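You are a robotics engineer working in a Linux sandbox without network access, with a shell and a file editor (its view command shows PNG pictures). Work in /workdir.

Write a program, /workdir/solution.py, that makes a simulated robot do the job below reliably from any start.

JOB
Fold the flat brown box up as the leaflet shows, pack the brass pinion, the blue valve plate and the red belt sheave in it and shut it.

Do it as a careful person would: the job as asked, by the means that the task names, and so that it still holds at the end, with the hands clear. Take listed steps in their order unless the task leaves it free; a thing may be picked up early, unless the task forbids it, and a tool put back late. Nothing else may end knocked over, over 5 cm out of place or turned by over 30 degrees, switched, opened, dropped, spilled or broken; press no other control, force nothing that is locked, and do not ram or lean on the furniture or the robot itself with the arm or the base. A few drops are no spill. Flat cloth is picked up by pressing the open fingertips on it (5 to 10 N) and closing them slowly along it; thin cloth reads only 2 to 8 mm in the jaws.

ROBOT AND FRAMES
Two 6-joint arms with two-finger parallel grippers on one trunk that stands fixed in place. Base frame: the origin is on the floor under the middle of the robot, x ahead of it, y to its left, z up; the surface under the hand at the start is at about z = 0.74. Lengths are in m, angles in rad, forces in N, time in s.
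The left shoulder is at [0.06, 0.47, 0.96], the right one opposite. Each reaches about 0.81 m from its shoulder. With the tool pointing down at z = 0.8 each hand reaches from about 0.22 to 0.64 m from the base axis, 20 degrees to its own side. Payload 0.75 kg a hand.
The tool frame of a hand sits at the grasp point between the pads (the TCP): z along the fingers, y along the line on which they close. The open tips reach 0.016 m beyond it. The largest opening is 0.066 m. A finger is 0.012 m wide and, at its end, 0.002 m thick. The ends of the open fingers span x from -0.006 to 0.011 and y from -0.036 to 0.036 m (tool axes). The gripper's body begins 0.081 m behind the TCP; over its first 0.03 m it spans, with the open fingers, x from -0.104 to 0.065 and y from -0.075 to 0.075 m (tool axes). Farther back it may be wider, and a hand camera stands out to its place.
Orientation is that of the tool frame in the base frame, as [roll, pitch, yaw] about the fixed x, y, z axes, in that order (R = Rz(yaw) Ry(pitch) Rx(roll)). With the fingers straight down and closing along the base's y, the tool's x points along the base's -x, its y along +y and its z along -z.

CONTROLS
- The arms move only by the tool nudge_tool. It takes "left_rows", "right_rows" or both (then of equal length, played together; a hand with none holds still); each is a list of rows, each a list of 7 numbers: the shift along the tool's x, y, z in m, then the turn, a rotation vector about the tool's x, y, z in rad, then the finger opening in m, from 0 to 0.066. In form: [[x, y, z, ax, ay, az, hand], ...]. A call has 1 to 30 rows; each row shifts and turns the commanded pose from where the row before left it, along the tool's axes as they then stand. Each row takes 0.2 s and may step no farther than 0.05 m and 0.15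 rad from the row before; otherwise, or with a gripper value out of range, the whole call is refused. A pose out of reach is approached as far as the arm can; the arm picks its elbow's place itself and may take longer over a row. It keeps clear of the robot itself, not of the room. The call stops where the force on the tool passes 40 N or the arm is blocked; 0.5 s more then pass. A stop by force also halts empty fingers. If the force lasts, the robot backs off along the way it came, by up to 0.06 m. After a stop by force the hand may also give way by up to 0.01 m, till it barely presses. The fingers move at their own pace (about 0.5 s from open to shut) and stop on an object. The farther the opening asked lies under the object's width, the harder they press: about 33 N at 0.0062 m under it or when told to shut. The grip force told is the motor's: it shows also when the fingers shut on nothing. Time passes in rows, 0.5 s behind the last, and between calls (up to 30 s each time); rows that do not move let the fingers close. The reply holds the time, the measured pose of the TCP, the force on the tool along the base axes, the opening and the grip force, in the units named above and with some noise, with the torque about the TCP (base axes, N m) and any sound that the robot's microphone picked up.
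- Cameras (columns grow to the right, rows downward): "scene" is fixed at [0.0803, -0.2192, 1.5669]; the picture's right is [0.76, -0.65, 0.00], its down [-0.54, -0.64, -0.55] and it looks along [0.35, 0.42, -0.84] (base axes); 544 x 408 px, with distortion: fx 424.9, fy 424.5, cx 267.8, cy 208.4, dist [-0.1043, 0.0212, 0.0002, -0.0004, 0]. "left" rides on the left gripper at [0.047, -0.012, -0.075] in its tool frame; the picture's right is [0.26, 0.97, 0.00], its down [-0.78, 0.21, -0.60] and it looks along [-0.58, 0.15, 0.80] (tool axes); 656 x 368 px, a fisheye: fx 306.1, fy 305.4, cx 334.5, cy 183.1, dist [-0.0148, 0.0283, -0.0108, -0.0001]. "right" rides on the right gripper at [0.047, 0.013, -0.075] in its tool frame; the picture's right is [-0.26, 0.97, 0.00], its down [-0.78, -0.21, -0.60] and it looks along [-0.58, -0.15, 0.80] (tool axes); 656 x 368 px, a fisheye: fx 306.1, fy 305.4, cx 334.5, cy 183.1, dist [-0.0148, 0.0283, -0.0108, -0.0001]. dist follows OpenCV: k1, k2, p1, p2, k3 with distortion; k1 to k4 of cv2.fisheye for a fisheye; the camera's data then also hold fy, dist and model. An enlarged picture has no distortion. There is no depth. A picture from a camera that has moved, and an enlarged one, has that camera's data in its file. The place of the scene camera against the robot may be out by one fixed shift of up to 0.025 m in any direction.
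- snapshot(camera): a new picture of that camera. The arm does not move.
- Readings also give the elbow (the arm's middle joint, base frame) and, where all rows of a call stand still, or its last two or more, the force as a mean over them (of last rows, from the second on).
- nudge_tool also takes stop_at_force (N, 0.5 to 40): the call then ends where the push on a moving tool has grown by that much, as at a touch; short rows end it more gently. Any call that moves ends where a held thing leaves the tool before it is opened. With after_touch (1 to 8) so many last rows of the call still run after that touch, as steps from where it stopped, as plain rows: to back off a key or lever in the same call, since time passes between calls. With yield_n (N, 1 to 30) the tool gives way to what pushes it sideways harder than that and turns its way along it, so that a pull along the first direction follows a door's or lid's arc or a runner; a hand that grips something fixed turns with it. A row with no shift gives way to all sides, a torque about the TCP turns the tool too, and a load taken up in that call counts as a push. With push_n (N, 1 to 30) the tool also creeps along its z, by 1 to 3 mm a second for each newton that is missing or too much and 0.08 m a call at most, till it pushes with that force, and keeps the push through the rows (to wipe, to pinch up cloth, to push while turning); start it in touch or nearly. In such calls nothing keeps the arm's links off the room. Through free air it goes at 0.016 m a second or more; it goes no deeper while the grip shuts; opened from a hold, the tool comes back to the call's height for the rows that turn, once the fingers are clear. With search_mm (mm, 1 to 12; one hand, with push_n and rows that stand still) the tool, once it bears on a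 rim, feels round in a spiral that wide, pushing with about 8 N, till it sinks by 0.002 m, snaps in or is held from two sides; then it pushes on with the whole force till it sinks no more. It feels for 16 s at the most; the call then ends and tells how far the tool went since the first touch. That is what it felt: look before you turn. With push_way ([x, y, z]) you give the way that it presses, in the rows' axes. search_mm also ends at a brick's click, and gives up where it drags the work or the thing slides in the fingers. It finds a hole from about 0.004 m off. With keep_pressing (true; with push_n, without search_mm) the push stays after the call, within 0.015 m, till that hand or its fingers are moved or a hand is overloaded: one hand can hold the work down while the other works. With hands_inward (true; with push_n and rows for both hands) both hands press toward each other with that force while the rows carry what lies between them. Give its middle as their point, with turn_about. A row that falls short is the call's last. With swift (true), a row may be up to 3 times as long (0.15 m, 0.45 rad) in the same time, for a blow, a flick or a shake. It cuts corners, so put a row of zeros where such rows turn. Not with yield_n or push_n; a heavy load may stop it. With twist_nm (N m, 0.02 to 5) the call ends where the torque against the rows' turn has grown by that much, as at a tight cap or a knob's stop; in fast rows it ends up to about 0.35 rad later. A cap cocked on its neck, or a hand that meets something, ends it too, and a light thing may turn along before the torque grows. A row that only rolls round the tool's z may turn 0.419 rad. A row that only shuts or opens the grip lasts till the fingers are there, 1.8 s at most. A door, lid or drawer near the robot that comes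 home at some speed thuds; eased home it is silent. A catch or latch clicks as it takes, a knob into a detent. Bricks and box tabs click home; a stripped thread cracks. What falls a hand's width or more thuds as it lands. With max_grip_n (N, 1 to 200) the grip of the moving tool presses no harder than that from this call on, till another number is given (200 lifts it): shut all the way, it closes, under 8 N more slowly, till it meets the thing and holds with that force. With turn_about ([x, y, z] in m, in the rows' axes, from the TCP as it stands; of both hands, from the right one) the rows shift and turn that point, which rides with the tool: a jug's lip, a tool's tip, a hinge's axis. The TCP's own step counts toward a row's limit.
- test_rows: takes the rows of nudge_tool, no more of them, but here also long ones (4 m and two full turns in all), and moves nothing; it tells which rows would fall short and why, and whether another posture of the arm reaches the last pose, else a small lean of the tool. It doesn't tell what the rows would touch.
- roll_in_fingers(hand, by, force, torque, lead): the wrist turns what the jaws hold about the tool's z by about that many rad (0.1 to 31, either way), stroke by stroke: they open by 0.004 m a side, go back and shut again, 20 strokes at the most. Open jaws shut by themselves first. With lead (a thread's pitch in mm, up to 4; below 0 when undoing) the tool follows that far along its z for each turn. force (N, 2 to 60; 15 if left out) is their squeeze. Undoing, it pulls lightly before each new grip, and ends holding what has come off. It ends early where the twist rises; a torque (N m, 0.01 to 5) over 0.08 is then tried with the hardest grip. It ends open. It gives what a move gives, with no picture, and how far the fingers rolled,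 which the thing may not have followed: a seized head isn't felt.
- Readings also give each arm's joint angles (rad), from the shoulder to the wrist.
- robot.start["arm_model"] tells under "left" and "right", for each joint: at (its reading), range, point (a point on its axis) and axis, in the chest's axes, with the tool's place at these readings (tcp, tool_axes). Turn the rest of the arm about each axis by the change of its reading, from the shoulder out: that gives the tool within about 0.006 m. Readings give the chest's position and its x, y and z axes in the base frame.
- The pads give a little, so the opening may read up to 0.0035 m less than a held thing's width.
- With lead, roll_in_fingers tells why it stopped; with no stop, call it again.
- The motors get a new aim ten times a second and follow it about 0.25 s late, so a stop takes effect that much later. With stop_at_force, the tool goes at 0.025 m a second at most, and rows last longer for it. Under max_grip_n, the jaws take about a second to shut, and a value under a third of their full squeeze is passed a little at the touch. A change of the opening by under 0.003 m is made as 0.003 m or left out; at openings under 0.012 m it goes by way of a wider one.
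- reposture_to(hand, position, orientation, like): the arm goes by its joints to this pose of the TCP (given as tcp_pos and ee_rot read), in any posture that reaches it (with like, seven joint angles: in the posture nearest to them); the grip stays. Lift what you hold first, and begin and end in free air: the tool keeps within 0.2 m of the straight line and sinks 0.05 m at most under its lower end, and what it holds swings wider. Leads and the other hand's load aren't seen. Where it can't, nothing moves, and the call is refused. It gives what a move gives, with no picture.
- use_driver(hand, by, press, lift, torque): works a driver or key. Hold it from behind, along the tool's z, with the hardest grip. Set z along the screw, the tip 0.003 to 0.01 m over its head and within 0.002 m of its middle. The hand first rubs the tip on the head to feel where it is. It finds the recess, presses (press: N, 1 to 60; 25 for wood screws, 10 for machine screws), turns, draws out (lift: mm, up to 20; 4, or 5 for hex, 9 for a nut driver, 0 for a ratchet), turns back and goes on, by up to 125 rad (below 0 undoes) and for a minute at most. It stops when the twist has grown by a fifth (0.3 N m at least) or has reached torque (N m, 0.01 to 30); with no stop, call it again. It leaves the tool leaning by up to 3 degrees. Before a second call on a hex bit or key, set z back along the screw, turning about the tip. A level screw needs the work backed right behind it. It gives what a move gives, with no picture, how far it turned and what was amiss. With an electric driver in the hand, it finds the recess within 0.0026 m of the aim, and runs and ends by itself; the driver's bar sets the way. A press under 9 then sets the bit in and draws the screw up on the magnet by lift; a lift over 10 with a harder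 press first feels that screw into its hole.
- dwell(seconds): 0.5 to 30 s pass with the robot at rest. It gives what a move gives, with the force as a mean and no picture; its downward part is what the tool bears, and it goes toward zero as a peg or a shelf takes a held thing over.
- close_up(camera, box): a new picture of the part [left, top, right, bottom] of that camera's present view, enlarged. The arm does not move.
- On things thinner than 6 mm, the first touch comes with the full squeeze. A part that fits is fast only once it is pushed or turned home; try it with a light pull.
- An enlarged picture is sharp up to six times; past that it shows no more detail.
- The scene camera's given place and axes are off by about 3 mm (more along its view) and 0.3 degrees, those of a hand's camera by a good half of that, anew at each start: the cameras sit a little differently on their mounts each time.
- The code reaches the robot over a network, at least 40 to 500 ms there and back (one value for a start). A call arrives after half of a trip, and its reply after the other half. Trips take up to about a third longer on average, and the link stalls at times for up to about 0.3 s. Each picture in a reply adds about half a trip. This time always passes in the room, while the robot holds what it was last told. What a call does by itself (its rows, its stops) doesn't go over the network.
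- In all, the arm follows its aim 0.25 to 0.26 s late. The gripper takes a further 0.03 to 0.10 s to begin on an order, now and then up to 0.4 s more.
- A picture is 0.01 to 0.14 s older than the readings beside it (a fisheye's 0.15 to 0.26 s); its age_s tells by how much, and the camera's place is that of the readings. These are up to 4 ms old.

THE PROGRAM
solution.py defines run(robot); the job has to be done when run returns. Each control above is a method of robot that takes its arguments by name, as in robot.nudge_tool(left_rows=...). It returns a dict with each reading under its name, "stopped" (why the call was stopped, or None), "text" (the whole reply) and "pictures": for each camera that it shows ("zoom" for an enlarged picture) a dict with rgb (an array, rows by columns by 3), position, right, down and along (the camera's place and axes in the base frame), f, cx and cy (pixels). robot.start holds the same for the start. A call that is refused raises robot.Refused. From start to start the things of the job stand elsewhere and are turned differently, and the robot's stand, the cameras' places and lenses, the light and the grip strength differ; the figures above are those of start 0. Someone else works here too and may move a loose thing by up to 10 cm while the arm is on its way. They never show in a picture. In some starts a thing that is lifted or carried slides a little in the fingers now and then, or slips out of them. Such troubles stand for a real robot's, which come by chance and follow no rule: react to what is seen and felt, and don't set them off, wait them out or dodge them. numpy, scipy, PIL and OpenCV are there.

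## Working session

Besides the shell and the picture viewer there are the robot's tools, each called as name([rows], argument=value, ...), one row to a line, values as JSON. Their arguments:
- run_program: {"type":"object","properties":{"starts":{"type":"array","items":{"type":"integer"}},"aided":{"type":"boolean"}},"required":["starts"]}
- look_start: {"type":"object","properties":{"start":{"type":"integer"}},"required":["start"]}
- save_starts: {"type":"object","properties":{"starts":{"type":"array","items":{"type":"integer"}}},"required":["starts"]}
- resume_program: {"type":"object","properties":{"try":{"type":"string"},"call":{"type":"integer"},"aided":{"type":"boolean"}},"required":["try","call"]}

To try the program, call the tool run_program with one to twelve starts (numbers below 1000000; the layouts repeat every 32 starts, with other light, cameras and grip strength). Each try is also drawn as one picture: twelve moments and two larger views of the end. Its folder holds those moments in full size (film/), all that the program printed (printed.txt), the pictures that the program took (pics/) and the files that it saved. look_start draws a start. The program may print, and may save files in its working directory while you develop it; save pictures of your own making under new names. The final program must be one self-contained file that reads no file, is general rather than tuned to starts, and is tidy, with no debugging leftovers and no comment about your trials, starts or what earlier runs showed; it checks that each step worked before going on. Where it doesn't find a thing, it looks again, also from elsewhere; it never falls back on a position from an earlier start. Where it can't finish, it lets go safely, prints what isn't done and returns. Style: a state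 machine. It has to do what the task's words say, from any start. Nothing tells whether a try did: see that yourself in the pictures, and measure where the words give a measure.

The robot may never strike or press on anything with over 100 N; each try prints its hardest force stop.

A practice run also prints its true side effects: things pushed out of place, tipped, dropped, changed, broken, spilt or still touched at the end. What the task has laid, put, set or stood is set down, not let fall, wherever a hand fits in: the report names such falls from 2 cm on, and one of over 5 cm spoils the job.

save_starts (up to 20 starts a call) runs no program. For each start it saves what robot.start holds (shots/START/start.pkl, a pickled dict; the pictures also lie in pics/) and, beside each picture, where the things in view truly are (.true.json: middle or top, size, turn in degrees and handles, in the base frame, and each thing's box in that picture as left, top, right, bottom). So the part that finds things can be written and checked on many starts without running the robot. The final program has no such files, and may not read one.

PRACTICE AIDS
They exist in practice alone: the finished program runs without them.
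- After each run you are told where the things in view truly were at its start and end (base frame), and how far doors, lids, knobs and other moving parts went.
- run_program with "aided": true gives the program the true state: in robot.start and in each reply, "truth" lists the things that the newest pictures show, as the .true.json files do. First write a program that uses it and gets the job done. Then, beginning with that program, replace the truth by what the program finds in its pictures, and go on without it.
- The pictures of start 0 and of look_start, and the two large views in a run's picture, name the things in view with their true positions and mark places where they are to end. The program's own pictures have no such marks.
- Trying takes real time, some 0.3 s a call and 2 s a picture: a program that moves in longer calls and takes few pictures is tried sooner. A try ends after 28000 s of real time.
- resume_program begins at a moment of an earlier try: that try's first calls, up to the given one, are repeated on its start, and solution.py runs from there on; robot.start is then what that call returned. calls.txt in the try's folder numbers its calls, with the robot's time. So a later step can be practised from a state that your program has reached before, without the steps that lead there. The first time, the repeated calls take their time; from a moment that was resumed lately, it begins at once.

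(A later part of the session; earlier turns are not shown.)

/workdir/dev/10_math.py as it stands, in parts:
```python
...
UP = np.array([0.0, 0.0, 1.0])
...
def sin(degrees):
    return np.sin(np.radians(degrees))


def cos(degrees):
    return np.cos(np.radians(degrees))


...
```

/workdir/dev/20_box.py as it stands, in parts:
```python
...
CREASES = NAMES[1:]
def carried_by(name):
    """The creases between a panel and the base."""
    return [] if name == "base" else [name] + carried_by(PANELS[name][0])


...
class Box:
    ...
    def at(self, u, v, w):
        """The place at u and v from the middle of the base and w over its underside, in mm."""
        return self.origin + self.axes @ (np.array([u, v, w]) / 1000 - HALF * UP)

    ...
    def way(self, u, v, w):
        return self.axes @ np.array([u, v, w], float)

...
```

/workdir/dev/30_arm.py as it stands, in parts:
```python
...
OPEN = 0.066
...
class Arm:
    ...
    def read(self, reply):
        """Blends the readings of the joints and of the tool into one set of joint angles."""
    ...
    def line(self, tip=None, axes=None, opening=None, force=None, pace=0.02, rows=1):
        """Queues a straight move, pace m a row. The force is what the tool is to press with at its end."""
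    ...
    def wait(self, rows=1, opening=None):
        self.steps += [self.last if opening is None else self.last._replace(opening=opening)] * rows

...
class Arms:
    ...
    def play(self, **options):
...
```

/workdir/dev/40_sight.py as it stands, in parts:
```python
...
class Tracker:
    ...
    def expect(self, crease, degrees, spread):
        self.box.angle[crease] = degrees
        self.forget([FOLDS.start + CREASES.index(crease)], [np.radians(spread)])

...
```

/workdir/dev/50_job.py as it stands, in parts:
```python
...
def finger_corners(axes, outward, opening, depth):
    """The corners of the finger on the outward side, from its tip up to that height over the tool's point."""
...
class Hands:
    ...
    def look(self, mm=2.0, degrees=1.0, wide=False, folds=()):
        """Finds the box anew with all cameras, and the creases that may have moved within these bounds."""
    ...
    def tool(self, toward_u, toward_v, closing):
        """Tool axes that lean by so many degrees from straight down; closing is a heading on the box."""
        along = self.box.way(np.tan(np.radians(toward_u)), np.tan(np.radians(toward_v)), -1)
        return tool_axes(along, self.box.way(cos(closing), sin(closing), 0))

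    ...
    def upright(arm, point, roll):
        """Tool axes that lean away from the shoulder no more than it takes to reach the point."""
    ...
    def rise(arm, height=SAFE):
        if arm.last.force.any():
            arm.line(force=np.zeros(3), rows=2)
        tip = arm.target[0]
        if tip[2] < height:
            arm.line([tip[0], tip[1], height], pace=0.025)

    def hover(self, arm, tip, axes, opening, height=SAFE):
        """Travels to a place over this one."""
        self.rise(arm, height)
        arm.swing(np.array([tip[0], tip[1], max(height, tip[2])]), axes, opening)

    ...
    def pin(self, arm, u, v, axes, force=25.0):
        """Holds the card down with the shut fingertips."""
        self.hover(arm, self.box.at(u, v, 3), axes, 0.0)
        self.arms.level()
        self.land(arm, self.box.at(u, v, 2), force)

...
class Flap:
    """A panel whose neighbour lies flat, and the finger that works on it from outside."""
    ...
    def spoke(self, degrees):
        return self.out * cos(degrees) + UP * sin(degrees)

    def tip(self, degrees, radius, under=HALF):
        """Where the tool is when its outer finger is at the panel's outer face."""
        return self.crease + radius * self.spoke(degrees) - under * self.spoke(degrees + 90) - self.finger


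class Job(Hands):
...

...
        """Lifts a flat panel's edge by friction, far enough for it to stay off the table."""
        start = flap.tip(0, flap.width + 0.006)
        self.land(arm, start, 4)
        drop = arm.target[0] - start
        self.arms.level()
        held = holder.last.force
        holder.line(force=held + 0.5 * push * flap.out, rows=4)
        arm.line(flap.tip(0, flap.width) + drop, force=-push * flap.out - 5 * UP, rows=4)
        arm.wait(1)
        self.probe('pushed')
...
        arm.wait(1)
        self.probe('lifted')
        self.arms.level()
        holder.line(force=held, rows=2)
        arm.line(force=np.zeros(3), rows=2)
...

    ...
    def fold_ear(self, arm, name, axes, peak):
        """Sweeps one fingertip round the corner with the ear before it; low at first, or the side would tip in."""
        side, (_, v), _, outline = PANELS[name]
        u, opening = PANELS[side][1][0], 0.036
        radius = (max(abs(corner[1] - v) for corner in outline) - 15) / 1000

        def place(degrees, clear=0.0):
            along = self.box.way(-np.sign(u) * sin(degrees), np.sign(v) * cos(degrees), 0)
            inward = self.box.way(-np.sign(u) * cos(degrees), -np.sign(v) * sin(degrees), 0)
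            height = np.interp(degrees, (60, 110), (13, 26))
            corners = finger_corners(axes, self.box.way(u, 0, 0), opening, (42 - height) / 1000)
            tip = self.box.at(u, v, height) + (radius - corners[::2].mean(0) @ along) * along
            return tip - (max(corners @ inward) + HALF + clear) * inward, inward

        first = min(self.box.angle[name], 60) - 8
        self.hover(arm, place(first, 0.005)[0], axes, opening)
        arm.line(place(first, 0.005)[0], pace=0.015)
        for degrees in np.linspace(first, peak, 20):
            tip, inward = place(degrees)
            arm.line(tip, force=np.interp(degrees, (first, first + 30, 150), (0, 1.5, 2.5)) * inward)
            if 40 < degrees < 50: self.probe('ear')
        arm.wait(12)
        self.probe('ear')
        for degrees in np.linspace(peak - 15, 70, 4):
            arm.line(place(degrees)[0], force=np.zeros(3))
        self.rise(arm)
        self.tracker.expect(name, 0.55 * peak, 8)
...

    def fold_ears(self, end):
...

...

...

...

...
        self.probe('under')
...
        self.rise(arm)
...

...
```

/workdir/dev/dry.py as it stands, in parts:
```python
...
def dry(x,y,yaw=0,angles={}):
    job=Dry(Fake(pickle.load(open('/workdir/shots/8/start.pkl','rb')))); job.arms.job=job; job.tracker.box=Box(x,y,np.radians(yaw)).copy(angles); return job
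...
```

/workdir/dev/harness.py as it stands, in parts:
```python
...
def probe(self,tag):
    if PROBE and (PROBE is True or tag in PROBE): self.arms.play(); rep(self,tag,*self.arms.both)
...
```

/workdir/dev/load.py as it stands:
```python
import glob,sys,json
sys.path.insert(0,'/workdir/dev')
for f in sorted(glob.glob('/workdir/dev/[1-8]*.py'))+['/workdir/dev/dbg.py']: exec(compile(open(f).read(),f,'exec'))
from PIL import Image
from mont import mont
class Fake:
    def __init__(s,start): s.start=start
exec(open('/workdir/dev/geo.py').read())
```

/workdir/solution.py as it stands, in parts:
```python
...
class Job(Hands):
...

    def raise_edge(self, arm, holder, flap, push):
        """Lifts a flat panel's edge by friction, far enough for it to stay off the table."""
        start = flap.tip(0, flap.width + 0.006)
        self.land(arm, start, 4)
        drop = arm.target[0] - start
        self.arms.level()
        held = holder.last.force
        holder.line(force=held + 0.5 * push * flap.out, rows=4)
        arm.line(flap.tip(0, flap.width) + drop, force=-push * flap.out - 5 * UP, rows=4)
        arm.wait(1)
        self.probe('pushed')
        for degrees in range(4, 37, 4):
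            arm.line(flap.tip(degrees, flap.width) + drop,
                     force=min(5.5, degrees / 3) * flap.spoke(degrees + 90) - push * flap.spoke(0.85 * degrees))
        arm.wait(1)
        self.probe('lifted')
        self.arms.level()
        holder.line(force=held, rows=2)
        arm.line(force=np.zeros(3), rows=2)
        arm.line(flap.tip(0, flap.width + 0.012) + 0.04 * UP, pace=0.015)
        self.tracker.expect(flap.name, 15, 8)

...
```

```bash
cd /workdir; python3 - <<'E'
s=open('dev/50_job.py').read()
s=s.replace('''    def raise_edge(self, arm, holder, flap, push):''','''    def raise_edge(self, arm, holder, flap, push, top=36):''')
s=s.replace('''        for degrees in range(4, 37, 4):
            arm.line(flap.tip(degrees, flap.width) + drop,
                     force=min(5.5, degrees / 3) * flap.spoke(degrees + 90) - push * flap.spoke(0.85 * degrees))
''','''        for degrees in range(4, top + 1, 4):
            lift = min(1, degrees / 16) * 0.25 / flap.width
            arm.line(flap.tip(degrees, flap.width) + drop, force=lift * flap.spoke(degrees + 90) - push * flap.spoke(0.85 * degrees))
''')
s=s.replace('''        arm.line(flap.tip(0, flap.width + 0.012) + 0.04 * UP, pace=0.015)
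        self.tracker.expect(flap.name, 15, 8)''','''        arm.line(flap.tip(0, flap.width + 0.012) + (0.013 + flap.width * sin(top)) * UP, pace=0.015)
        self.tracker.expect(flap.name, 0.45 * top, 8)''')
s=s.replace('''        self.tracker.expect(name, 0.55 * peak, 8)
''','''        self.tracker.expect(name, 0.55 * peak, 8)
        self.tracker.expect(side, self.box.angle[side] - 4, 5)
''')
s+='''
    def roll_over(self, arm):
        """The front finger raises the wall and rolls it over the ears; the rear finger keeps it upright."""
        box, now = self.box, self.box.angle["front wall"]

        def go(a, b, elevation, gap, push, **how):
            """Puts the front fingertip a mm inside the wall's crease and b mm over it."""
            axes = self.tool(0, 90 - elevation, 90 * self.facing)
            centre = box.at(0, a - 76.5 - gap / 2 * sin(elevation), b + 1.5 - gap / 2 * cos(elevation))
            arm.line(centre, axes, gap / 1000, box.way(0, *push), **how)

        def edge(degrees):
            return -96 * cos(degrees) - 1.5 * sin(degrees) + 2, max(4, 96 * sin(degrees) - 13)

        go(-112, edge(now)[1] + 25, 60, 0, (0, 0))
        go(-112, edge(now)[1], 60, 0, (0, 0))
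        go(*edge(now), 60, 0, (3, 0), rows=3)
        self.probe('under')
        for degrees in np.linspace(now + 6, 90, 12):
            go(*edge(degrees), 60, np.interp(degrees, (45, 90), (0, 38)), (3.5, 3 * cos(degrees)))
        self.probe('upright')
        for turn in range(10, 181, 10):
            radius = np.interp(turn, (0, 90, 180), (30, 27, 29))
            a = 6.7 * sin(turn / 2) + radius * sin(turn) - 1.5 * cos(turn)
            b = 45 + 6.7 * cos(turn / 2) + radius * cos(turn) + 1.5 * sin(turn)
            elevation = np.interp(turn, (80, 150), (60, 88))
            gap = 38 if turn < 90 else (a + 1.5) / sin(elevation)
            push = np.interp(turn, (0, 30), (4, 9))
            go(a, b, elevation, gap, (max(3, push * cos(turn)), -push * sin(turn)))
            if turn % 30 == 0: self.probe(turn)
        arm.wait(4, 0.0)
        self.probe('pinched')
        arm.line(force=np.zeros(3), opening=0.03, rows=3)
        self.rise(arm)
        for crease in carried_by("inner wall"):
            self.tracker.expect(crease, 90, 3)

    def fold_front(self):
        arm, holder = self.right, self.left
        self.facing = 1
        flap = Flap(self.box, "front wall", 0, 96, self.tool(8, 16, 100 + 90 * (self.facing - 1)), OPEN)
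        self.hover(arm, flap.tip(0, 0.105), flap.axes, OPEN)
        self.pin(holder, 0, 18, self.tool(0, -30, 180))
        self.look()
        self.raise_edge(arm, holder, Flap(self.box, "front wall", 0, 96, flap.axes, OPEN), 10, 44)
        self.look(3, 2, folds=[("front wall", 0, 45)])
        self.roll_over(arm)
        self.look(3, 2)
'''
open('dev/50_job.py','w').write(s)
E
cat > /tmp/d.py <<'E'
exec(open('/workdir/dev/dry.py').read())
A={c:86 for c in CREASES if 'side' in c or 'ear' in c}
j=dry(0.385,0.05,0,A); j.hover(j.right,j.box.at(50,-60,0),j.tool(4,32,0),0.036); j.pin(j.left,0,35,j.tool(0,-30,180)); j.arms.play()
j.fold_front()
ax=j.tool(8,16,100); print(ax.round(2)); print(finger_corners(ax,np.array([0,-1,0]),0.066,0.01)[::2]*1000)
E
python3 /tmp/d.py
```

```text
                             n= 26 gap=63@12 l: body 30 L@21 q3 1.19 q5 0.52 dq 0.07 x 0.31..0.46 q456 [-0.9  0.5 -1.5] | r: body 102 table@14 q3 1.39 q5 0.68 dq 0.09 x 0.38..0.48 q456 [0.6 0.7 2. ]
fold_front                   n= 26 gap=76@7 l: body 30 L@0 q3 1.72 q5 0.52 dq 0.06 x 0.31..0.46 q456 [-0.8  0.5 -1.6] | r: body 105 table@0 q3 1.41 q5 0.65 dq 0.10 x 0.33..0.49 q456 [0.1 0.6 0.5]
fold_front                   n= 30 gap=82@23 l: body 30 L@0 q3 1.72 q5 0.52 dq 0.00 x 0.31..0.46 q456 [-0.8  0.5 -1.6] | r: body 48 IW@11 q3 1.63 q5 0.48 dq 0.04 x 0.29..0.48 q456 [0.1 0.7 0.5]
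fold_front                   n= 50 gap=7@36 l: body 30 L@0 q3 1.72 q5 0.52 dq 0.00 x 0.31..0.46 q456 [-0.8  0.5 -1.6] | r: body 58 FW@39 q3 1.03 q5 0.55 dq 0.15 x 0.32..0.50 q456 [0.  1.3 0.9]
[[-0.97 -0.21  0.13]
 [-0.17  0.95  0.27]
 [-0.18  0.24 -0.95]]
[[  1.709 -32.18   -8.987]
 [  2.028 -33.6    -9.35 ]
 [ 12.355 -30.303  -6.953]
 [ 12.674 -31.723  -7.315]]
```

```bash
cd /workdir; ls dev; wc -l dev/*.py; cat dev/10_math.py dev/20_box.py dev/30_arm.py
```

```text
10_math.py
20_box.py
30_arm.py
40_sight.py
50_job.py
dbg.py
dry.py
geo.py
harness.py
load.py
mk
mont.py
old
out
   56 dev/10_math.py
  126 dev/20_box.py
  195 dev/30_arm.py
  265 dev/40_sight.py
  329 dev/50_job.py
   18 dev/dbg.py
   30 dev/dry.py
   38 dev/geo.py
   86 dev/harness.py
    8 dev/load.py
   11 dev/mont.py
 1162 total
"""Folds the flat mailer box, packs three parts in it and shuts it."""
from collections import namedtuple

import cv2
import numpy as np
from scipy.ndimage import map_coordinates
from scipy.spatial.transform import Rotation

TABLE = 0.74
UP = np.array([0.0, 0.0, 1.0])


class Trouble(Exception):
    """A step did not work out."""


def unit(v):
    v = np.asarray(v, float)
    return v / np.linalg.norm(v, axis=-1, keepdims=True)


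def rotation(vector):
    return Rotation.from_rotvec(vector).as_matrix()


def rotvec(matrix):
    return Rotation.from_matrix(matrix).as_rotvec()


def rz(a):
    c, s = np.cos(a), np.sin(a)
    return np.array([[c, -s, 0], [s, c, 0], [0, 0, 1.0]])


def ry(a):
    c, s = np.cos(a), np.sin(a)
    return np.array([[c, 0, s], [0, 1.0, 0], [-s, 0, c]])


def sin(degrees):
    return np.sin(np.radians(degrees))


def cos(degrees):
    return np.cos(np.radians(degrees))


def wrap(a):
    return (a + np.pi) % (2 * np.pi) - np.pi


def tool_axes(along, closing):
    """Tool orientation with the fingers along one direction, closing as nearly as may be along the other."""
    z = unit(along)
    y = unit(closing - z * np.dot(closing, z))
    return np.stack([np.cross(y, z), y, z], 1)


# The blank: outlines in mm in the frame of its base (u across, v toward the lid, w up)

HALF = 0.0015
SIDE = [(91.5, -75), (136.5, -75), (136.5, 75), (91.5, 75)]
FRONT_EAR = [(94, -73.5), (94, -133), (125, -133), (135, -113), (135, -73.5)]
BACK_EAR = [(94, 73.5), (135, 73.5), (135, 105), (125, 125.5), (94, 125.5)]
WING = [(86, 127.5), (92, 129), (98, 132), (107, 140.5), (116, 152.5), (124.5, 168), (124.5, 244), (86, 258)]


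def mirrored(outline):
    return [(-u, v) for u, v in outline[::-1]]


def symmetric(half):
    return half + mirrored(half)


# name: parent, a point on the crease, the axis about which it folds up, outline
PANELS = {
    "base": (None, (0, 0), (0, 0), symmetric([(91.5, -76.5), (91.5, 76.5)])),
    "far side": ("base", (91.5, 0), (0, -1), SIDE),
    "near side": ("base", (-91.5, 0), (0, 1), mirrored(SIDE)),
    "far front ear": ("far side", (0, -73.5), (-1, 0), FRONT_EAR),
    "near front ear": ("near side", (0, -73.5), (-1, 0), mirrored(FRONT_EAR)),
    "far back ear": ("far side", (0, 73.5), (1, 0), BACK_EAR),
    "near back ear": ("near side", (0, 73.5), (1, 0), mirrored(BACK_EAR)),
    "front wall": ("base", (0, -76.5), (-1, 0), symmetric([(93, -123), (93, -83), (91.5, -76.5)])),
    "wall top": ("front wall", (0, -121.5), (-1, 0), symmetric([(88.5, -128.2), (88.5, -121.5)])),
    "inner wall": ("wall top", (0, -128.2), (-1, 0),
                   symmetric([(33, -172.5), (34, -176), (66, -176), (67, -172.5), (85.5, -172.5), (88.5, -128.2)])),
    "back wall": ("base", (0, 76.5), (1, 0), symmetric([(91.5, 76.5), (91.5, 123)])),
    "lid": ("back wall", (0, 121.5), (1, 0), symmetric([(88, 121.5), (88, 266.5)])),
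    "far wing": ("lid", (86, 0), (0, -1), WING),
    "near wing": ("lid", (-86, 0), (0, 1), mirrored(WING)),
    "flap": ("lid", (0, 265), (1, 0), symmetric([(83, 265), (71, 302)])),
}
NAMES = list(PANELS)
CREASES = NAMES[1:]


def carried_by(name):
    """The creases between a panel and the base."""
    return [] if name == "base" else [name] + carried_by(PANELS[name][0])


def outline_samples(spacing=3.0):
    rows = []
    for index, name in enumerate(NAMES):
        corners = np.array(PANELS[name][3], float)
        for a, b in zip(corners, np.roll(corners, -1, 0)):
            length = np.linalg.norm(b - a)
            t = (b - a) / length
            rows += [(index, *(a + t * s), t[1], -t[0]) for s in np.arange(2, length - 1.9, spacing)]
    rows = np.array(rows)
    flat = np.zeros(len(rows))
    return rows[:, 0].astype(int), np.c_[rows[:, 1:3] / 1000, flat], np.c_[rows[:, 3:], flat]


def panel_raster(name):
    """The panel drawn at two pixels a mm, with the middle of the base at row 400 and column 300."""
    image = np.zeros((1040, 600), np.uint8)
    cv2.fillPoly(image, [np.int32((np.array(PANELS[name][3]) * 2 + (300, 400)) * 16)], 1, shift=4)
    return image.astype(bool)


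EDGE_PANEL, EDGE_POINT, EDGE_NORMAL = outline_samples()
RASTERS = [panel_raster(name) for name in NAMES]
CARRIES = np.array([[crease in carried_by(name) for crease in CREASES] for name in NAMES])


class Box:
    """Where the box is and how far each crease is folded (degrees)."""

    def __init__(self, x=0.0, y=0.0, yaw=0.0):
        self.origin = np.array([x, y, TABLE + HALF])
        self.axes = rz(yaw)
        self.angle = dict.fromkeys(CREASES, 0.0)

    @property
    def yaw(self):
        return np.arctan2(self.axes[1, 0], self.axes[0, 0])

    def copy(self, angles=()):
        other = Box()
        other.origin, other.axes, other.angle = self.origin.copy(), self.axes.copy(), {**self.angle, **dict(angles)}
        return other

    def frame(self, name):
        """Rotation and shift that take a panel from the flat blank to its place."""
        if name == "base":
            return self.axes, self.origin
        parent, pivot, axis, _ = PANELS[name]
        axes, shift = self.frame(parent)
        pivot = np.array([*pivot, 0]) / 1000
        turned = axes @ rotation(np.array([*axis, 0]) * np.radians(self.angle[name]))
        return turned, shift + (axes - turned) @ pivot

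    def at(self, u, v, w):
        """The place at u and v from the middle of the base and w over its underside, in mm."""
        return self.origin + self.axes @ (np.array([u, v, w]) / 1000 - HALF * UP)

    def local(self, point):
        return (self.axes.T @ (point - self.origin) + HALF * UP) * 1000

    def way(self, u, v, w):
        return self.axes @ np.array([u, v, w], float)

    def on(self, name, u, v, w=0.0):
        """The place of a point of the blank, w mm off the panel's middle toward its inner face."""
        axes, shift = self.frame(name)
        return shift + axes @ np.array([u, v, w]) / 1000

    def cast(self, eye, rays):
        """For each ray from the eye: the nearest panel that it hits (or -1) and how far along the ray."""
        hit, depth = np.full(len(rays), -1), np.full(len(rays), np.inf)
        for index, name in enumerate(NAMES):
            axes, shift = self.frame(name)
            start, way = axes.T @ (eye - shift), rays @ axes
            for height in (-HALF, 0, HALF):
                far = (height - start[2]) / (way[:, 2] + 1e-12)
                cell = np.rint(np.clip((start[:2] + way[:, :2] * far[:, None]) * 2000 + (300, 400), 0, (599, 1039)))
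                met = RASTERS[index][cell[:, 1].astype(int), cell[:, 0].astype(int)] & (far > 0) & (far < depth)
                hit[met], depth[met] = index, far[met]
        return hit, depth


# The arms. A pose is that of the point where the shut fingertips meet.

UPPER_ARM, BEND, FOREARM, HAND = 0.30586, 0.1961, 0.300, 0.1997
TIP = np.array([0.0025, 0.0, 0.016])
OPEN = 0.066
LOWEST = np.array([-3.0, -1.75, 0.40, -3.0, -1.78, -3.0])
HIGHEST = np.array([3.0, 1.20, 3.00, 3.0, 2.14, 3.0])
STIFFNESS = np.array([73.0, 280.0, 215.0, 58.0, 85.0, 25.0])
FRICTION = np.array([4.7, 12.5, 8.0, 2.0, 1.5, 5.0]) / 1000
SAG = np.array([0.0, -8.0, 3.0, 0.0, -2.5, 0.0]) / 1000

Step = namedtuple("Step", "q opening force")


class OutOfReach(Trouble):
    pass


class Arm:
    """One arm: its kinematics, what is known of its errors, and the steps that it is to take next."""

    def __init__(self, name, reply):
        self.name = name
        self.side = 1 if name == "left" else -1
        self.shoulder = np.array([0.06, 0.47 * self.side, reply["chest position"][2]])
        self.signs = np.array([-1, 1, 1, -1, 1, -1.0]) if name == "left" else np.ones(6)
        self.offset, self.shift, self.bias = np.zeros(6), np.zeros(3), SAG.copy()
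        self.read(reply)
        self.anchor(self.opening)

    def chain(self, q):
        """Fingertip pose and Jacobian of a faultless arm."""
        waist = rz(q[0])
        elbow = self.shoulder + waist @ ry(q[1] + BEND)[:, 2] * UPPER_ARM
        forearm = waist @ ry(q[1] + q[2])
        wrist = elbow + forearm[:, 2] * FOREARM
        rolled = forearm @ rz(q[3])
        axes = rolled @ ry(q[4]) @ rz(q[5])
        tip = wrist + axes @ (TIP + HAND * UP)
        turns = np.array([UP, waist[:, 1], waist[:, 1], forearm[:, 2], rolled[:, 1], axes[:, 2]])
        points = np.array([self.shoulder, self.shoulder, elbow, wrist, wrist, wrist])
        return tip, axes, np.vstack([np.cross(turns, tip - points).T, turns.T])

    def place(self, q):
        """The true pose at these joint readings."""
        tip, axes, _ = self.chain(q + self.offset)
        return tip + self.shift, axes

    def solve(self, tip, axes, near):
        """The joint readings, nearest to those given, at which the true pose is this one."""
        d = tip - self.shift - axes @ (TIP + HAND * UP) - self.shoulder
        c = (d @ d - UPPER_ARM ** 2 - FOREARM ** 2) / (2 * UPPER_ARM * FOREARM)
        if abs(c) > 1:
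            raise OutOfReach(f"the {self.name} arm does not reach {np.round(tip, 3)}")
        bend = np.arccos(c)
        q1 = np.arctan2(d[1], d[0])
        q2 = np.arctan2(np.hypot(d[0], d[1]), d[2]) - np.arctan2(FOREARM * np.sin(bend), UPPER_ARM + FOREARM * c) - BEND
        m = (rz(q1) @ ry(q2 + bend + BEND)).T @ axes
        q4, q5, q6 = np.arctan2(m[1, 2], m[0, 2]), np.arccos(np.clip(m[2, 2], -1, 1)), np.arctan2(m[2, 1], -m[2, 0])
        both = wrap(np.array([[q1, q2, bend + BEND, q4, q5, q6],
                              [q1, q2, bend + BEND, q4 + np.pi, -q5, q6 + np.pi]]) - self.offset)
        q = min(both, key=lambda q: np.abs(q - near).sum())
        if (q < LOWEST).any() or (q > HIGHEST).any():
            raise OutOfReach(f"the {self.name} arm meets a joint limit at {np.round(tip, 3)}")
        return q

    def read(self, reply):
        """Blends the readings of the joints and of the tool into one set of joint angles."""
        joints = reply[self.name + "_joint angles"]
        q = np.array(joints[:2] + joints[3:]) * self.signs
        tip, axes, jacobian = self.chain(q)
        told = Rotation.from_euler("xyz", reply[self.name + "_ee_rot"]).as_matrix()
        miss = np.r_[reply[self.name + "_tcp_pos"] + axes @ TIP - tip, rotvec(told @ axes.T)]
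        weight = 1 / np.array([0.0003] * 3 + [0.002] * 3)
        system = np.vstack([jacobian * weight[:, None], np.eye(6) / 0.0007])
        self.q = q + np.linalg.lstsq(system, np.r_[miss * weight, np.zeros(6)], rcond=None)[0]
        self.opening = reply[self.name + "_gripper_width"]
        self.force = np.array(reply[self.name + "_contact_force"])

    def anchor(self, opening):
        """The robot's own aim now is the pose that it reads."""
        self.aim, self.way, self.steps = self.q.copy(), np.zeros(6), []
        self.done = Step(self.q.copy(), min(opening, OPEN), np.zeros(3))

    @property
    def last(self):
        return self.steps[-1] if self.steps else self.done

    @property
    def pose(self):
        return self.place(self.q)

    @property
    def target(self):
        return self.place(self.last.q)

    @property
    def miss(self):
        return self.pose[0] - self.place(self.done.q)[0]

    def line(self, tip=None, axes=None, opening=None, force=None, pace=0.02, rows=1):
        """Queues a straight move, pace m a row. The force is what the tool is to press with at its end."""
        first = self.last
        start, was = self.target
        tip, axes = start if tip is None else np.asarray(tip), was if axes is None else axes
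        opening = first.opening if opening is None else opening
        force = first.force if force is None else np.asarray(force, float)
        turn = rotvec(was.T @ axes)
        rows = max(rows, int(np.ceil(max(np.linalg.norm(tip - start), 0.25 * np.linalg.norm(turn)) / pace)))
        for share in np.arange(1, rows + 1) / rows:
            q = self.solve(start + (tip - start) * share, was @ rotation(turn * share), self.last.q)
            self.steps.append(Step(q, opening, first.force + (force - first.force) * share))

    def swing(self, tip, axes, opening=None):
        """Queues a move by the joints that eases to its end."""
        first = self.last
        q = self.solve(tip, axes, first.q * [1, 1, 1, 0.3, 0, 0.3] + [0, 0, 0, 0, 1, 0])
        probes = [self.chain(first.q + (q - first.q) * share) for share in np.linspace(0, 1, 9)]
        rows = 2 + int(8 * max(max(np.linalg.norm(b[0] - a[0]) / 0.042, np.linalg.norm(rotvec(a[1].T @ b[1])) / 0.13)
                               for a, b in zip(probes, probes[1:])))
        shares = np.cumsum(np.minimum(np.arange(rows, 0, -1) ** 2, 6))
        self.steps += [Step(first.q + (q - first.q) * share, first.opening if opening is None else opening, np.zeros(3))
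                       for share in shares / shares[-1]]

    def wait(self, rows=1, opening=None):
        self.steps += [self.last if opening is None else self.last._replace(opening=opening)] * rows

    def command(self, step):
        """The joint aims that bring the arm to a step against its friction, its sag and the load."""
        was, now = (s.q + self.chain(s.q)[2][:3].T @ s.force / STIFFNESS for s in (self.done, step))
        if step.force[2] < -15 and np.allclose(step.q, self.done.q, atol=1e-4):
            was = step.q
        self.way, self.done = np.clip(self.way + (now - was) / 0.001, -1, 1), step
        return now + self.bias + FRICTION * self.way

    def learn(self):
        """Takes note of how far from its aim a free arm has come to rest."""
        if not self.done.force.any() and self.target[0][2] > TABLE + 0.015 and np.linalg.norm(self.miss) < 0.012:
            self.bias = self.bias + 0.5 * (self.done.q - self.q)

    def row(self, aim, opening):
        (tip, axes, _), (new_tip, new_axes, _) = self.chain(self.aim), self.chain(aim)
        self.aim = aim
        shift = axes.T @ (new_tip - new_axes @ TIP - tip) + TIP
        return [*map(float, shift), *map(float, rotvec(axes.T @ new_axes)), float(np.clip(opening, 0, OPEN))]

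    def parts(self, aim):
        """Into how many rows the way to this aim has to be cut."""
        (tip, axes, _), (new_tip, new_axes, _) = self.chain(self.aim), self.chain(aim)
        return 1 + int(max(np.linalg.norm(new_tip - tip) / 0.045, np.linalg.norm(rotvec(axes.T @ new_axes)) / 0.14))


class Arms:
    """Plays the queued steps of both arms together."""

    def __init__(self, robot):
        self.robot, self.reply = robot, robot.start
        self.left, self.right = self.both = Arm("left", robot.start), Arm("right", robot.start)

    def take(self, reply):
        self.reply = reply
        for arm in self.both:
            arm.read(reply)

    def level(self):
        """Lets the arm with fewer steps wait for the other."""
        longest = max(len(arm.steps) for arm in self.both)
        for arm in self.both:
            arm.wait(longest - len(arm.steps))

    def play(self, **options):
        moving = [arm for arm in self.both if arm.steps]
        travelling = [arm for arm in moving if np.abs(arm.last.q - arm.done.q).max() > 0.05]
        self.level()
        rows = {arm: [] for arm in moving}
        for steps in zip(*[arm.steps for arm in moving]):
            aims = [arm.command(step) for arm, step in zip(moving, steps)]
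            for left in range(max(arm.parts(aim) for arm, aim in zip(moving, aims)), 0, -1):
                for arm, aim, step in zip(moving, aims, steps):
                    rows[arm].append(arm.row(arm.aim + (aim - arm.aim) / left, step.opening))
        for arm in self.both:
            arm.steps = []
        self.sounds = ""
        for first in range(0, len(rows[moving[0]]) if moving else 0, 30):
            self.take(self.robot.nudge_tool(**{arm.name + "_rows": rows[arm][first:first + 30] for arm in moving}, **options))
            text = self.reply["text"]
            self.sounds += "".join(line for line in text.splitlines() if "sound" in line or "heard" in line)
            if self.reply["stopped"] or "out of reach" in text or "would meet" in text:
                for arm in moving:
                    arm.anchor(rows[arm][first][6])
                raise Trouble(f"a move was cut short: {self.reply['stopped'] or text[-200:]}")
        for arm in travelling:
            arm.learn()
```

```bash
cd /workdir; cat dev/40_sight.py
```

```text
# Sight: the box's outline in the pictures tells its place, its creases and the errors of the arms

BOX, FOLDS = slice(0, 6), slice(6, 20)
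JOINTS = {"left": slice(20, 26), "right": slice(35, 41)}
SHIFT = {"left": slice(26, 29), "right": slice(41, 44)}
MOUNT = {"left": slice(29, 35), "right": slice(44, 50), "scene": slice(50, 56)}
BLUR = slice(56, 62)
AREA = np.array([[0.15, -0.55], [0.85, 0.75]])


def balanced(picture):
    """The picture without its colour cast, as told by the robot's own dark grey parts."""
    rgb = cv2.GaussianBlur(np.asarray(picture, np.float32), (0, 0), 0.7)
    bright, clipped = rgb.mean(2), rgb[..., 0] > 245
    grey = rgb[(bright > 12) & (bright < np.clip(np.percentile(bright, 30), 30, 70))]
    grey = grey[np.ptp(grey, axis=1) < 0.45 * grey.mean(1)]
    if len(grey) > 500:
        rgb /= np.median(grey / grey.mean(1, keepdims=True), 0) ** 0.85
    red, green, blue = rgb.transpose(2, 0, 1)
    red[clipped] = np.maximum(red, green + 0.67 * (green - blue))[clipped]
    return rgb


class View:
    """A picture with the place of its camera."""

    def __init__(self, picture, camera, arm=None):
        self.picture, self.camera, self.arm = picture, camera, arm
        self.q = arm.q.copy() if arm else None
        self.told = (np.array(picture["position"]), Rotation.from_matrix(
            np.stack([picture["right"], picture["down"], picture["along"]], 1)).as_matrix())
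        self.eye, self.axes = self.told
        self.rgb = balanced(picture["rgb"])
        red, green, blue = self.rgb.transpose(2, 0, 1)
        self.bright, self.warmth = self.rgb.mean(2), np.log((red + 5) / (blue + 5))
        self.yellowness = (green - blue) / np.maximum(red - blue, 1)
        self.card = (self.warmth > 0.22) & (self.warmth < 0.8) & (np.abs(self.yellowness - 0.6) < 0.25) & (self.bright > 35)
        self.table = (self.warmth < -0.04) & (self.warmth > -0.45) & (self.bright > 45)

    def correct(self, mount):
        """Puts the camera where the errors of its arm and of its mount say that it is."""
        self.eye, self.axes = self.told
        if self.arm:
            (read_tip, read_axes, _), (tip, axes) = self.arm.chain(self.q), self.arm.place(self.q)
            turn = axes @ read_axes.T
            self.eye, self.axes = tip + turn @ (self.eye - read_tip), turn @ self.axes
        self.eye, self.axes = self.eye + self.axes @ mount[:3], self.axes @ rotation(mount[3:])

    def project(self, points):
        x, y, z = np.moveaxis((points - self.eye) @ self.axes, -1, 0)
        model, k = self.picture.get("model"), self.picture.get("dist")
        if model == "fisheye":
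            r = np.hypot(x, y) + 1e-12
            t = np.arctan2(r, z)
            scale = t * np.polyval([*k[::-1], 1], np.minimum(t, 1.4) ** 2) / r
            a, b = x * scale, y * scale
        else:
            a, b = x / np.maximum(z, 1e-3), y / np.maximum(z, 1e-3)
            if model == "radial":
                r2 = np.minimum(a * a + b * b, 1.5)
                scale = np.polyval([k[4], k[1], k[0], 1], r2)
                a, b = (a * scale + 2 * k[2] * a * b + k[3] * (r2 + 2 * a * a),
                        b * scale + k[2] * (r2 + 2 * b * b) + 2 * k[3] * a * b)
        f = self.picture["f"]
        return np.stack([f * a + self.picture["cx"], self.picture.get("fy", f) * b + self.picture["cy"]], -1)

    def plan(self, image, height, cell):
        """The picture as seen from straight above on a level plane: rows along x, columns along y."""
        x, y = np.meshgrid(*(np.arange(a, b, cell) for a, b in zip(*AREA)), indexing="ij")
        points = np.stack([x, y, np.full(x.shape, height)], -1)
        return self.sample(image, self.project(points), 0) * (unit(points - self.eye) @ self.axes[:, 2] > 0.4)

    @staticmethod
    def sample(image, pixels, outside=np.nan):
        return map_coordinates(image.astype(np.float32), [pixels[..., 1], pixels[..., 0]], order=1, cval=outside)


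def twist(about, axes):
    """What shifts along these axes and turns round them through a point do, as shifts and turns about the origin."""
    return np.block([[axes, np.cross(about, axes.T).T], [np.zeros((3, 3)), axes]])


class Tracker:
    """A Kalman filter over the box and the errors of arms and cameras, fed with the box's edges."""

    def __init__(self, arms):
        self.arms, self.box = arms, Box()
        self.mount = {camera: np.zeros(6) for camera in MOUNT}
        spread = np.zeros(BLUR.stop)
        for hand in JOINTS:
            spread[JOINTS[hand]] = [0.012, 0.012, 0.015, 0.05, 0.05, 0.05]
            spread[SHIFT[hand]] = 0.002
            spread[MOUNT[hand]] = [0.0015] * 3 + [0.003] * 3
        spread[MOUNT["scene"]] = [0.012] * 3 + [0.005] * 3
        self.covariance = np.diag(spread ** 2)

    def forget(self, indices, spread):
        self.covariance[indices, :] = self.covariance[:, indices] = 0
        self.covariance[indices, indices] = np.square(spread)

    def loosen(self, mm=2.0, degrees=1.0):
        """The box may have slid; it lies flat on the table."""
        self.box.origin[2], self.box.axes = TABLE + HALF, rz(self.box.yaw)
        self.covariance[[0, 1, 5], [0, 1, 5]] += np.array([mm / 1000, mm / 1000, np.radians(degrees)]) ** 2
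        self.forget([2, 3, 4], [0.0001, 0.001, 0.001])

    def expect(self, crease, degrees, spread):
        self.box.angle[crease] = degrees
        self.forget([FOLDS.start + CREASES.index(crease)], [np.radians(spread)])

    def doubt(self, crease):
        index = FOLDS.start + CREASES.index(crease)
        return np.degrees(np.sqrt(self.covariance[index, index]))

    def apply(self, change):
        self.box.origin = self.box.origin + change[:3]
        self.box.axes = rotation(change[3:6]) @ self.box.axes
        for crease, turn in zip(CREASES, change[FOLDS]):
            self.box.angle[crease] += np.degrees(turn)
        for arm in self.arms.both:
            arm.offset = arm.offset + change[JOINTS[arm.name]]
            arm.shift = arm.shift + change[SHIFT[arm.name]]
        for camera in MOUNT:
            self.mount[camera] = self.mount[camera] + change[MOUNT[camera]]

    def influence(self, view, points, panels, gradient):
        """How each unknown changes a pixel measure that has this gradient at these points of the box."""
        wrench = np.c_[gradient, np.cross(points, gradient)]
        rows = np.zeros((len(points), BLUR.stop))
        rows[:, BOX] = wrench @ twist(self.box.origin, np.eye(3))
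        for index, crease in enumerate(CREASES):
            _, pivot, axis, _ = PANELS[crease]
            axis = self.box.frame(crease)[0] @ [*axis, 0]
            rows[:, FOLDS.start + index] = wrench @ np.r_[np.cross(self.box.on(crease, *pivot), axis), axis]
        rows[:, FOLDS] *= CARRIES[panels]
        rows[:, MOUNT[view.camera]] = rows[:, BLUR] = -wrench @ twist(view.eye, view.axes)
        if view.arm:
            tip, _, jacobian = view.arm.chain(view.q + view.arm.offset)
            rows[:, JOINTS[view.camera]] = -wrench @ twist(tip, np.eye(3)) @ jacobian
            rows[:, SHIFT[view.camera]] = -gradient
        return rows

    def outline(self, view):
        """The points where the box should stand against the background, and the picture's normal there."""
        frames = [self.box.frame(name) for name in NAMES]
        axes, shifts = np.array([f[0] for f in frames])[EDGE_PANEL], np.array([f[1] for f in frames])[EDGE_PANEL]
        points = np.einsum("nij,nj->ni", axes, EDGE_POINT) + shifts
        outward, face = np.einsum("nij,nj->ni", axes, EDGE_NORMAL), axes[:, :, 2]
        rays = points - view.eye
        corner = np.sign((rays * face).sum(1) * (rays * outward).sum(1))[:, None]
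        points = points - corner * HALF * face
        rays = points - view.eye
        across = unit(np.cross(rays, np.cross(face, outward)))
        across *= np.sign((across * (outward - corner * face)).sum(1))[:, None]
        margin = 3 * np.linalg.norm(rays, axis=1)[:, None] / view.picture["f"]
        free = (self.box.cast(view.eye, rays + across * margin)[0] < 0) & (rays @ view.axes[:, 2] > 0.01)
        points, across, tangent = points[free], across[free], np.cross(face, outward)[free]
        pixels = view.project(points)
        slopes = np.stack([(view.project(points + step) - pixels) * 1e5 for step in np.eye(3) / 1e5], 2)
        normal = unit(np.einsum("nij,nj->ni", slopes, tangent)[:, ::-1] * (1, -1) + 1e-9)
        gradient = np.einsum("ni,nij->nj", normal, slopes)
        sign = np.sign((gradient * across).sum(1))[:, None]
        return points, EDGE_PANEL[free], pixels, normal * sign, gradient * sign

    @staticmethod
    def edges(view, pixels, normal, reach):
        """How far along each normal the card gives way to the background, and where it does so at all."""
        steps = np.arange(-np.ceil(reach.max()) - 4, np.ceil(reach.max()) + 4.1, 0.5)
        line = pixels[:, None] + steps[None, :, None] * normal[:, None]
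        contrast, card, warmth, bright = (view.sample(image, line) for image in (
            view.rgb[..., 0] - view.rgb[..., 2], view.card, view.warmth, view.bright))
        fall = np.nan_to_num(contrast[:, 5:-7] - contrast[:, 7:-5])
        near = np.abs(steps[6:-6]) / reach[:, None]
        lit = bright[:, 12:] / (bright[:, :-12] + 1)
        behind = (warmth[:, 12:] < -0.04) & (lit > 0.3) | (warmth[:, 12:] < 0.12) & (lit > 0.55)
        fits = (card[:, :-12] > 0.5) & behind & (near <= 1)
        score = np.where(fits, fall * (1 - 0.5 * near), 0)
        each, best = np.arange(len(pixels)), np.clip(score.argmax(1), 1, score.shape[1] - 2)
        a, b, c = fall[each, best - 1], fall[each, best], fall[each, best + 1]
        return steps[6:-6][best] + 0.25 * np.clip((a - c) / (a - 2 * b + c - 1e-6), -1, 1), score[each, best] > 4

    def search(self, view, turn=180):
        """The box whose flat panels best cover the card that the picture shows, and the share that they cover."""
        cell, middle = 0.004, 85
        evidence = view.plan(view.card.astype(np.float32) - view.table, TABLE + 2 * HALF, cell).astype(np.float32)
        best = (-np.inf, None)
        for yaw in self.box.yaw + np.radians(np.arange(-turn, turn, 3)):
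            flat, whole = np.zeros((2, 2 * middle + 1, 2 * middle + 1), np.uint8)
            for name in NAMES:
                corners = np.array(PANELS[name][3]) @ rz(yaw)[:2, :2].T / 1000 / cell + middle
                lying = all(abs(self.box.angle[crease]) < 20 for crease in carried_by(name))
                for image in (flat, whole) if lying else (whole,):
                    cv2.fillPoly(image, [np.int32(corners[:, ::-1] * 16)], 1, shift=4)
            rim = cv2.dilate(flat, np.ones((9, 9))) > whole
            score = cv2.filter2D(evidence, -1, flat.astype(np.float32) - rim, borderType=cv2.BORDER_CONSTANT) / flat.sum()
            if score.max() > best[0]:
                best = score.max(), Box(*(AREA[0] + cell * np.array(np.unravel_index(score.argmax(), score.shape))), yaw)
        return best[1], best[0]

    @staticmethod
    def cover(view, box, names):
        """Where in the picture these panels are."""
        image = np.zeros(view.card.shape, np.uint8)
        for name in names:
            axes, shift = box.frame(name)
            pixels = view.project(EDGE_POINT[EDGE_PANEL == NAMES.index(name)] @ axes.T + shift)
            cv2.fillPoly(image, [np.int32(np.clip(pixels, -2000, 2000) * 16)], 1, shift=4)
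        return image > 0

    def scan(self, views, crease, angles):
        """For each of these angles of a crease: by how many square mm the panels on it cover more card than table."""
        moved = [name for name in NAMES if crease in carried_by(name)]
        scores = np.zeros(len(angles))
        for view in views:
            free = ~self.cover(view, self.box, [name for name in NAMES if name not in moved])
            pixel = 1000 * np.linalg.norm(self.box.on(crease, *PANELS[crease][3][0]) - view.eye) / view.picture["f"]
            evidence = (view.card.astype(np.float32) - view.table) * free * pixel ** 2
            scores += [evidence[self.cover(view, self.box.copy({crease: a}), moved)].sum() for a in angles]
        return scores

    def leap(self, view, seen):
        """The likeliest change of the unknowns that puts the box where a search saw it."""
        spots = [(u, v, 3) for u in (-90, 90) for v in (-120, 0, 120, 240)]
        points, goals = (np.array([box.at(*spot) for spot in spots]) for box in (self.box, seen))
        rows, misses = [], []
        for point, goal in zip(points, goals):
            ray = unit(goal - view.eye)
            across = np.eye(3) - np.outer(ray, ray)
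            rows.append(self.influence(view, np.array([point] * 3), [0] * 3, across))
            misses.append(across @ (goal - point))
        rows, misses = np.vstack(rows), np.concatenate(misses)
        gain = self.covariance @ rows.T
        return gain @ np.linalg.solve(rows @ gain + 0.008 ** 2 * np.eye(len(rows)), misses)

    def update(self, view, wide=False):
        """Fits the model to a picture. Returns how many points of its outline lie on an edge there."""
        view.correct(self.mount[view.camera])
        seen, share = self.search(view, 45) if wide else (None, 0)
        self.forget(list(range(BLUR.start, BLUR.stop)), [0.0003] * 3 + [0.0015] * 3)
        prior = self.covariance + 1e-14 * np.eye(BLUR.stop)
        information, change = np.linalg.inv(prior), self.leap(view, seen) if share > 0.2 else np.zeros(BLUR.stop)
        self.apply(change)
        for limit in (30, 30, 20, 12, 8, 5, 3, 2.5):
            view.correct(self.mount[view.camera] + change[BLUR])
            points, panels, pixels, normal, gradient = self.outline(view)
            rows = self.influence(view, points, panels, gradient)
            reach = np.clip(3 * np.sqrt(((rows @ prior) * rows).sum(1)), 2.5, limit)
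            miss, found = self.edges(view, pixels, normal, reach) if len(points) else (reach, reach < 0)
            if found.sum() < 12:
                self.apply(-change)
                return 0
            rows, miss, step = rows[found], miss[found], np.zeros(BLUR.stop)
            for floor in (max(0.5, limit / 4), max(0.5, limit / 8), 0.5, 0.5, 0.5):
                left = miss - rows @ step
                scale = max(floor, 1.5 * np.median(np.abs(left)))
                weight = 0.25 / (scale ** 2 + left ** 2)
                total = information + rows.T @ (rows * weight[:, None])
                step = np.linalg.solve(total, rows.T @ (weight * miss) - information @ change)
            self.apply(step)
            change = change + step
        self.covariance = np.linalg.inv(total)
        view.correct(self.mount[view.camera] + change[BLUR])
        return int((np.abs(miss - rows @ step) < 1.0).sum())
```

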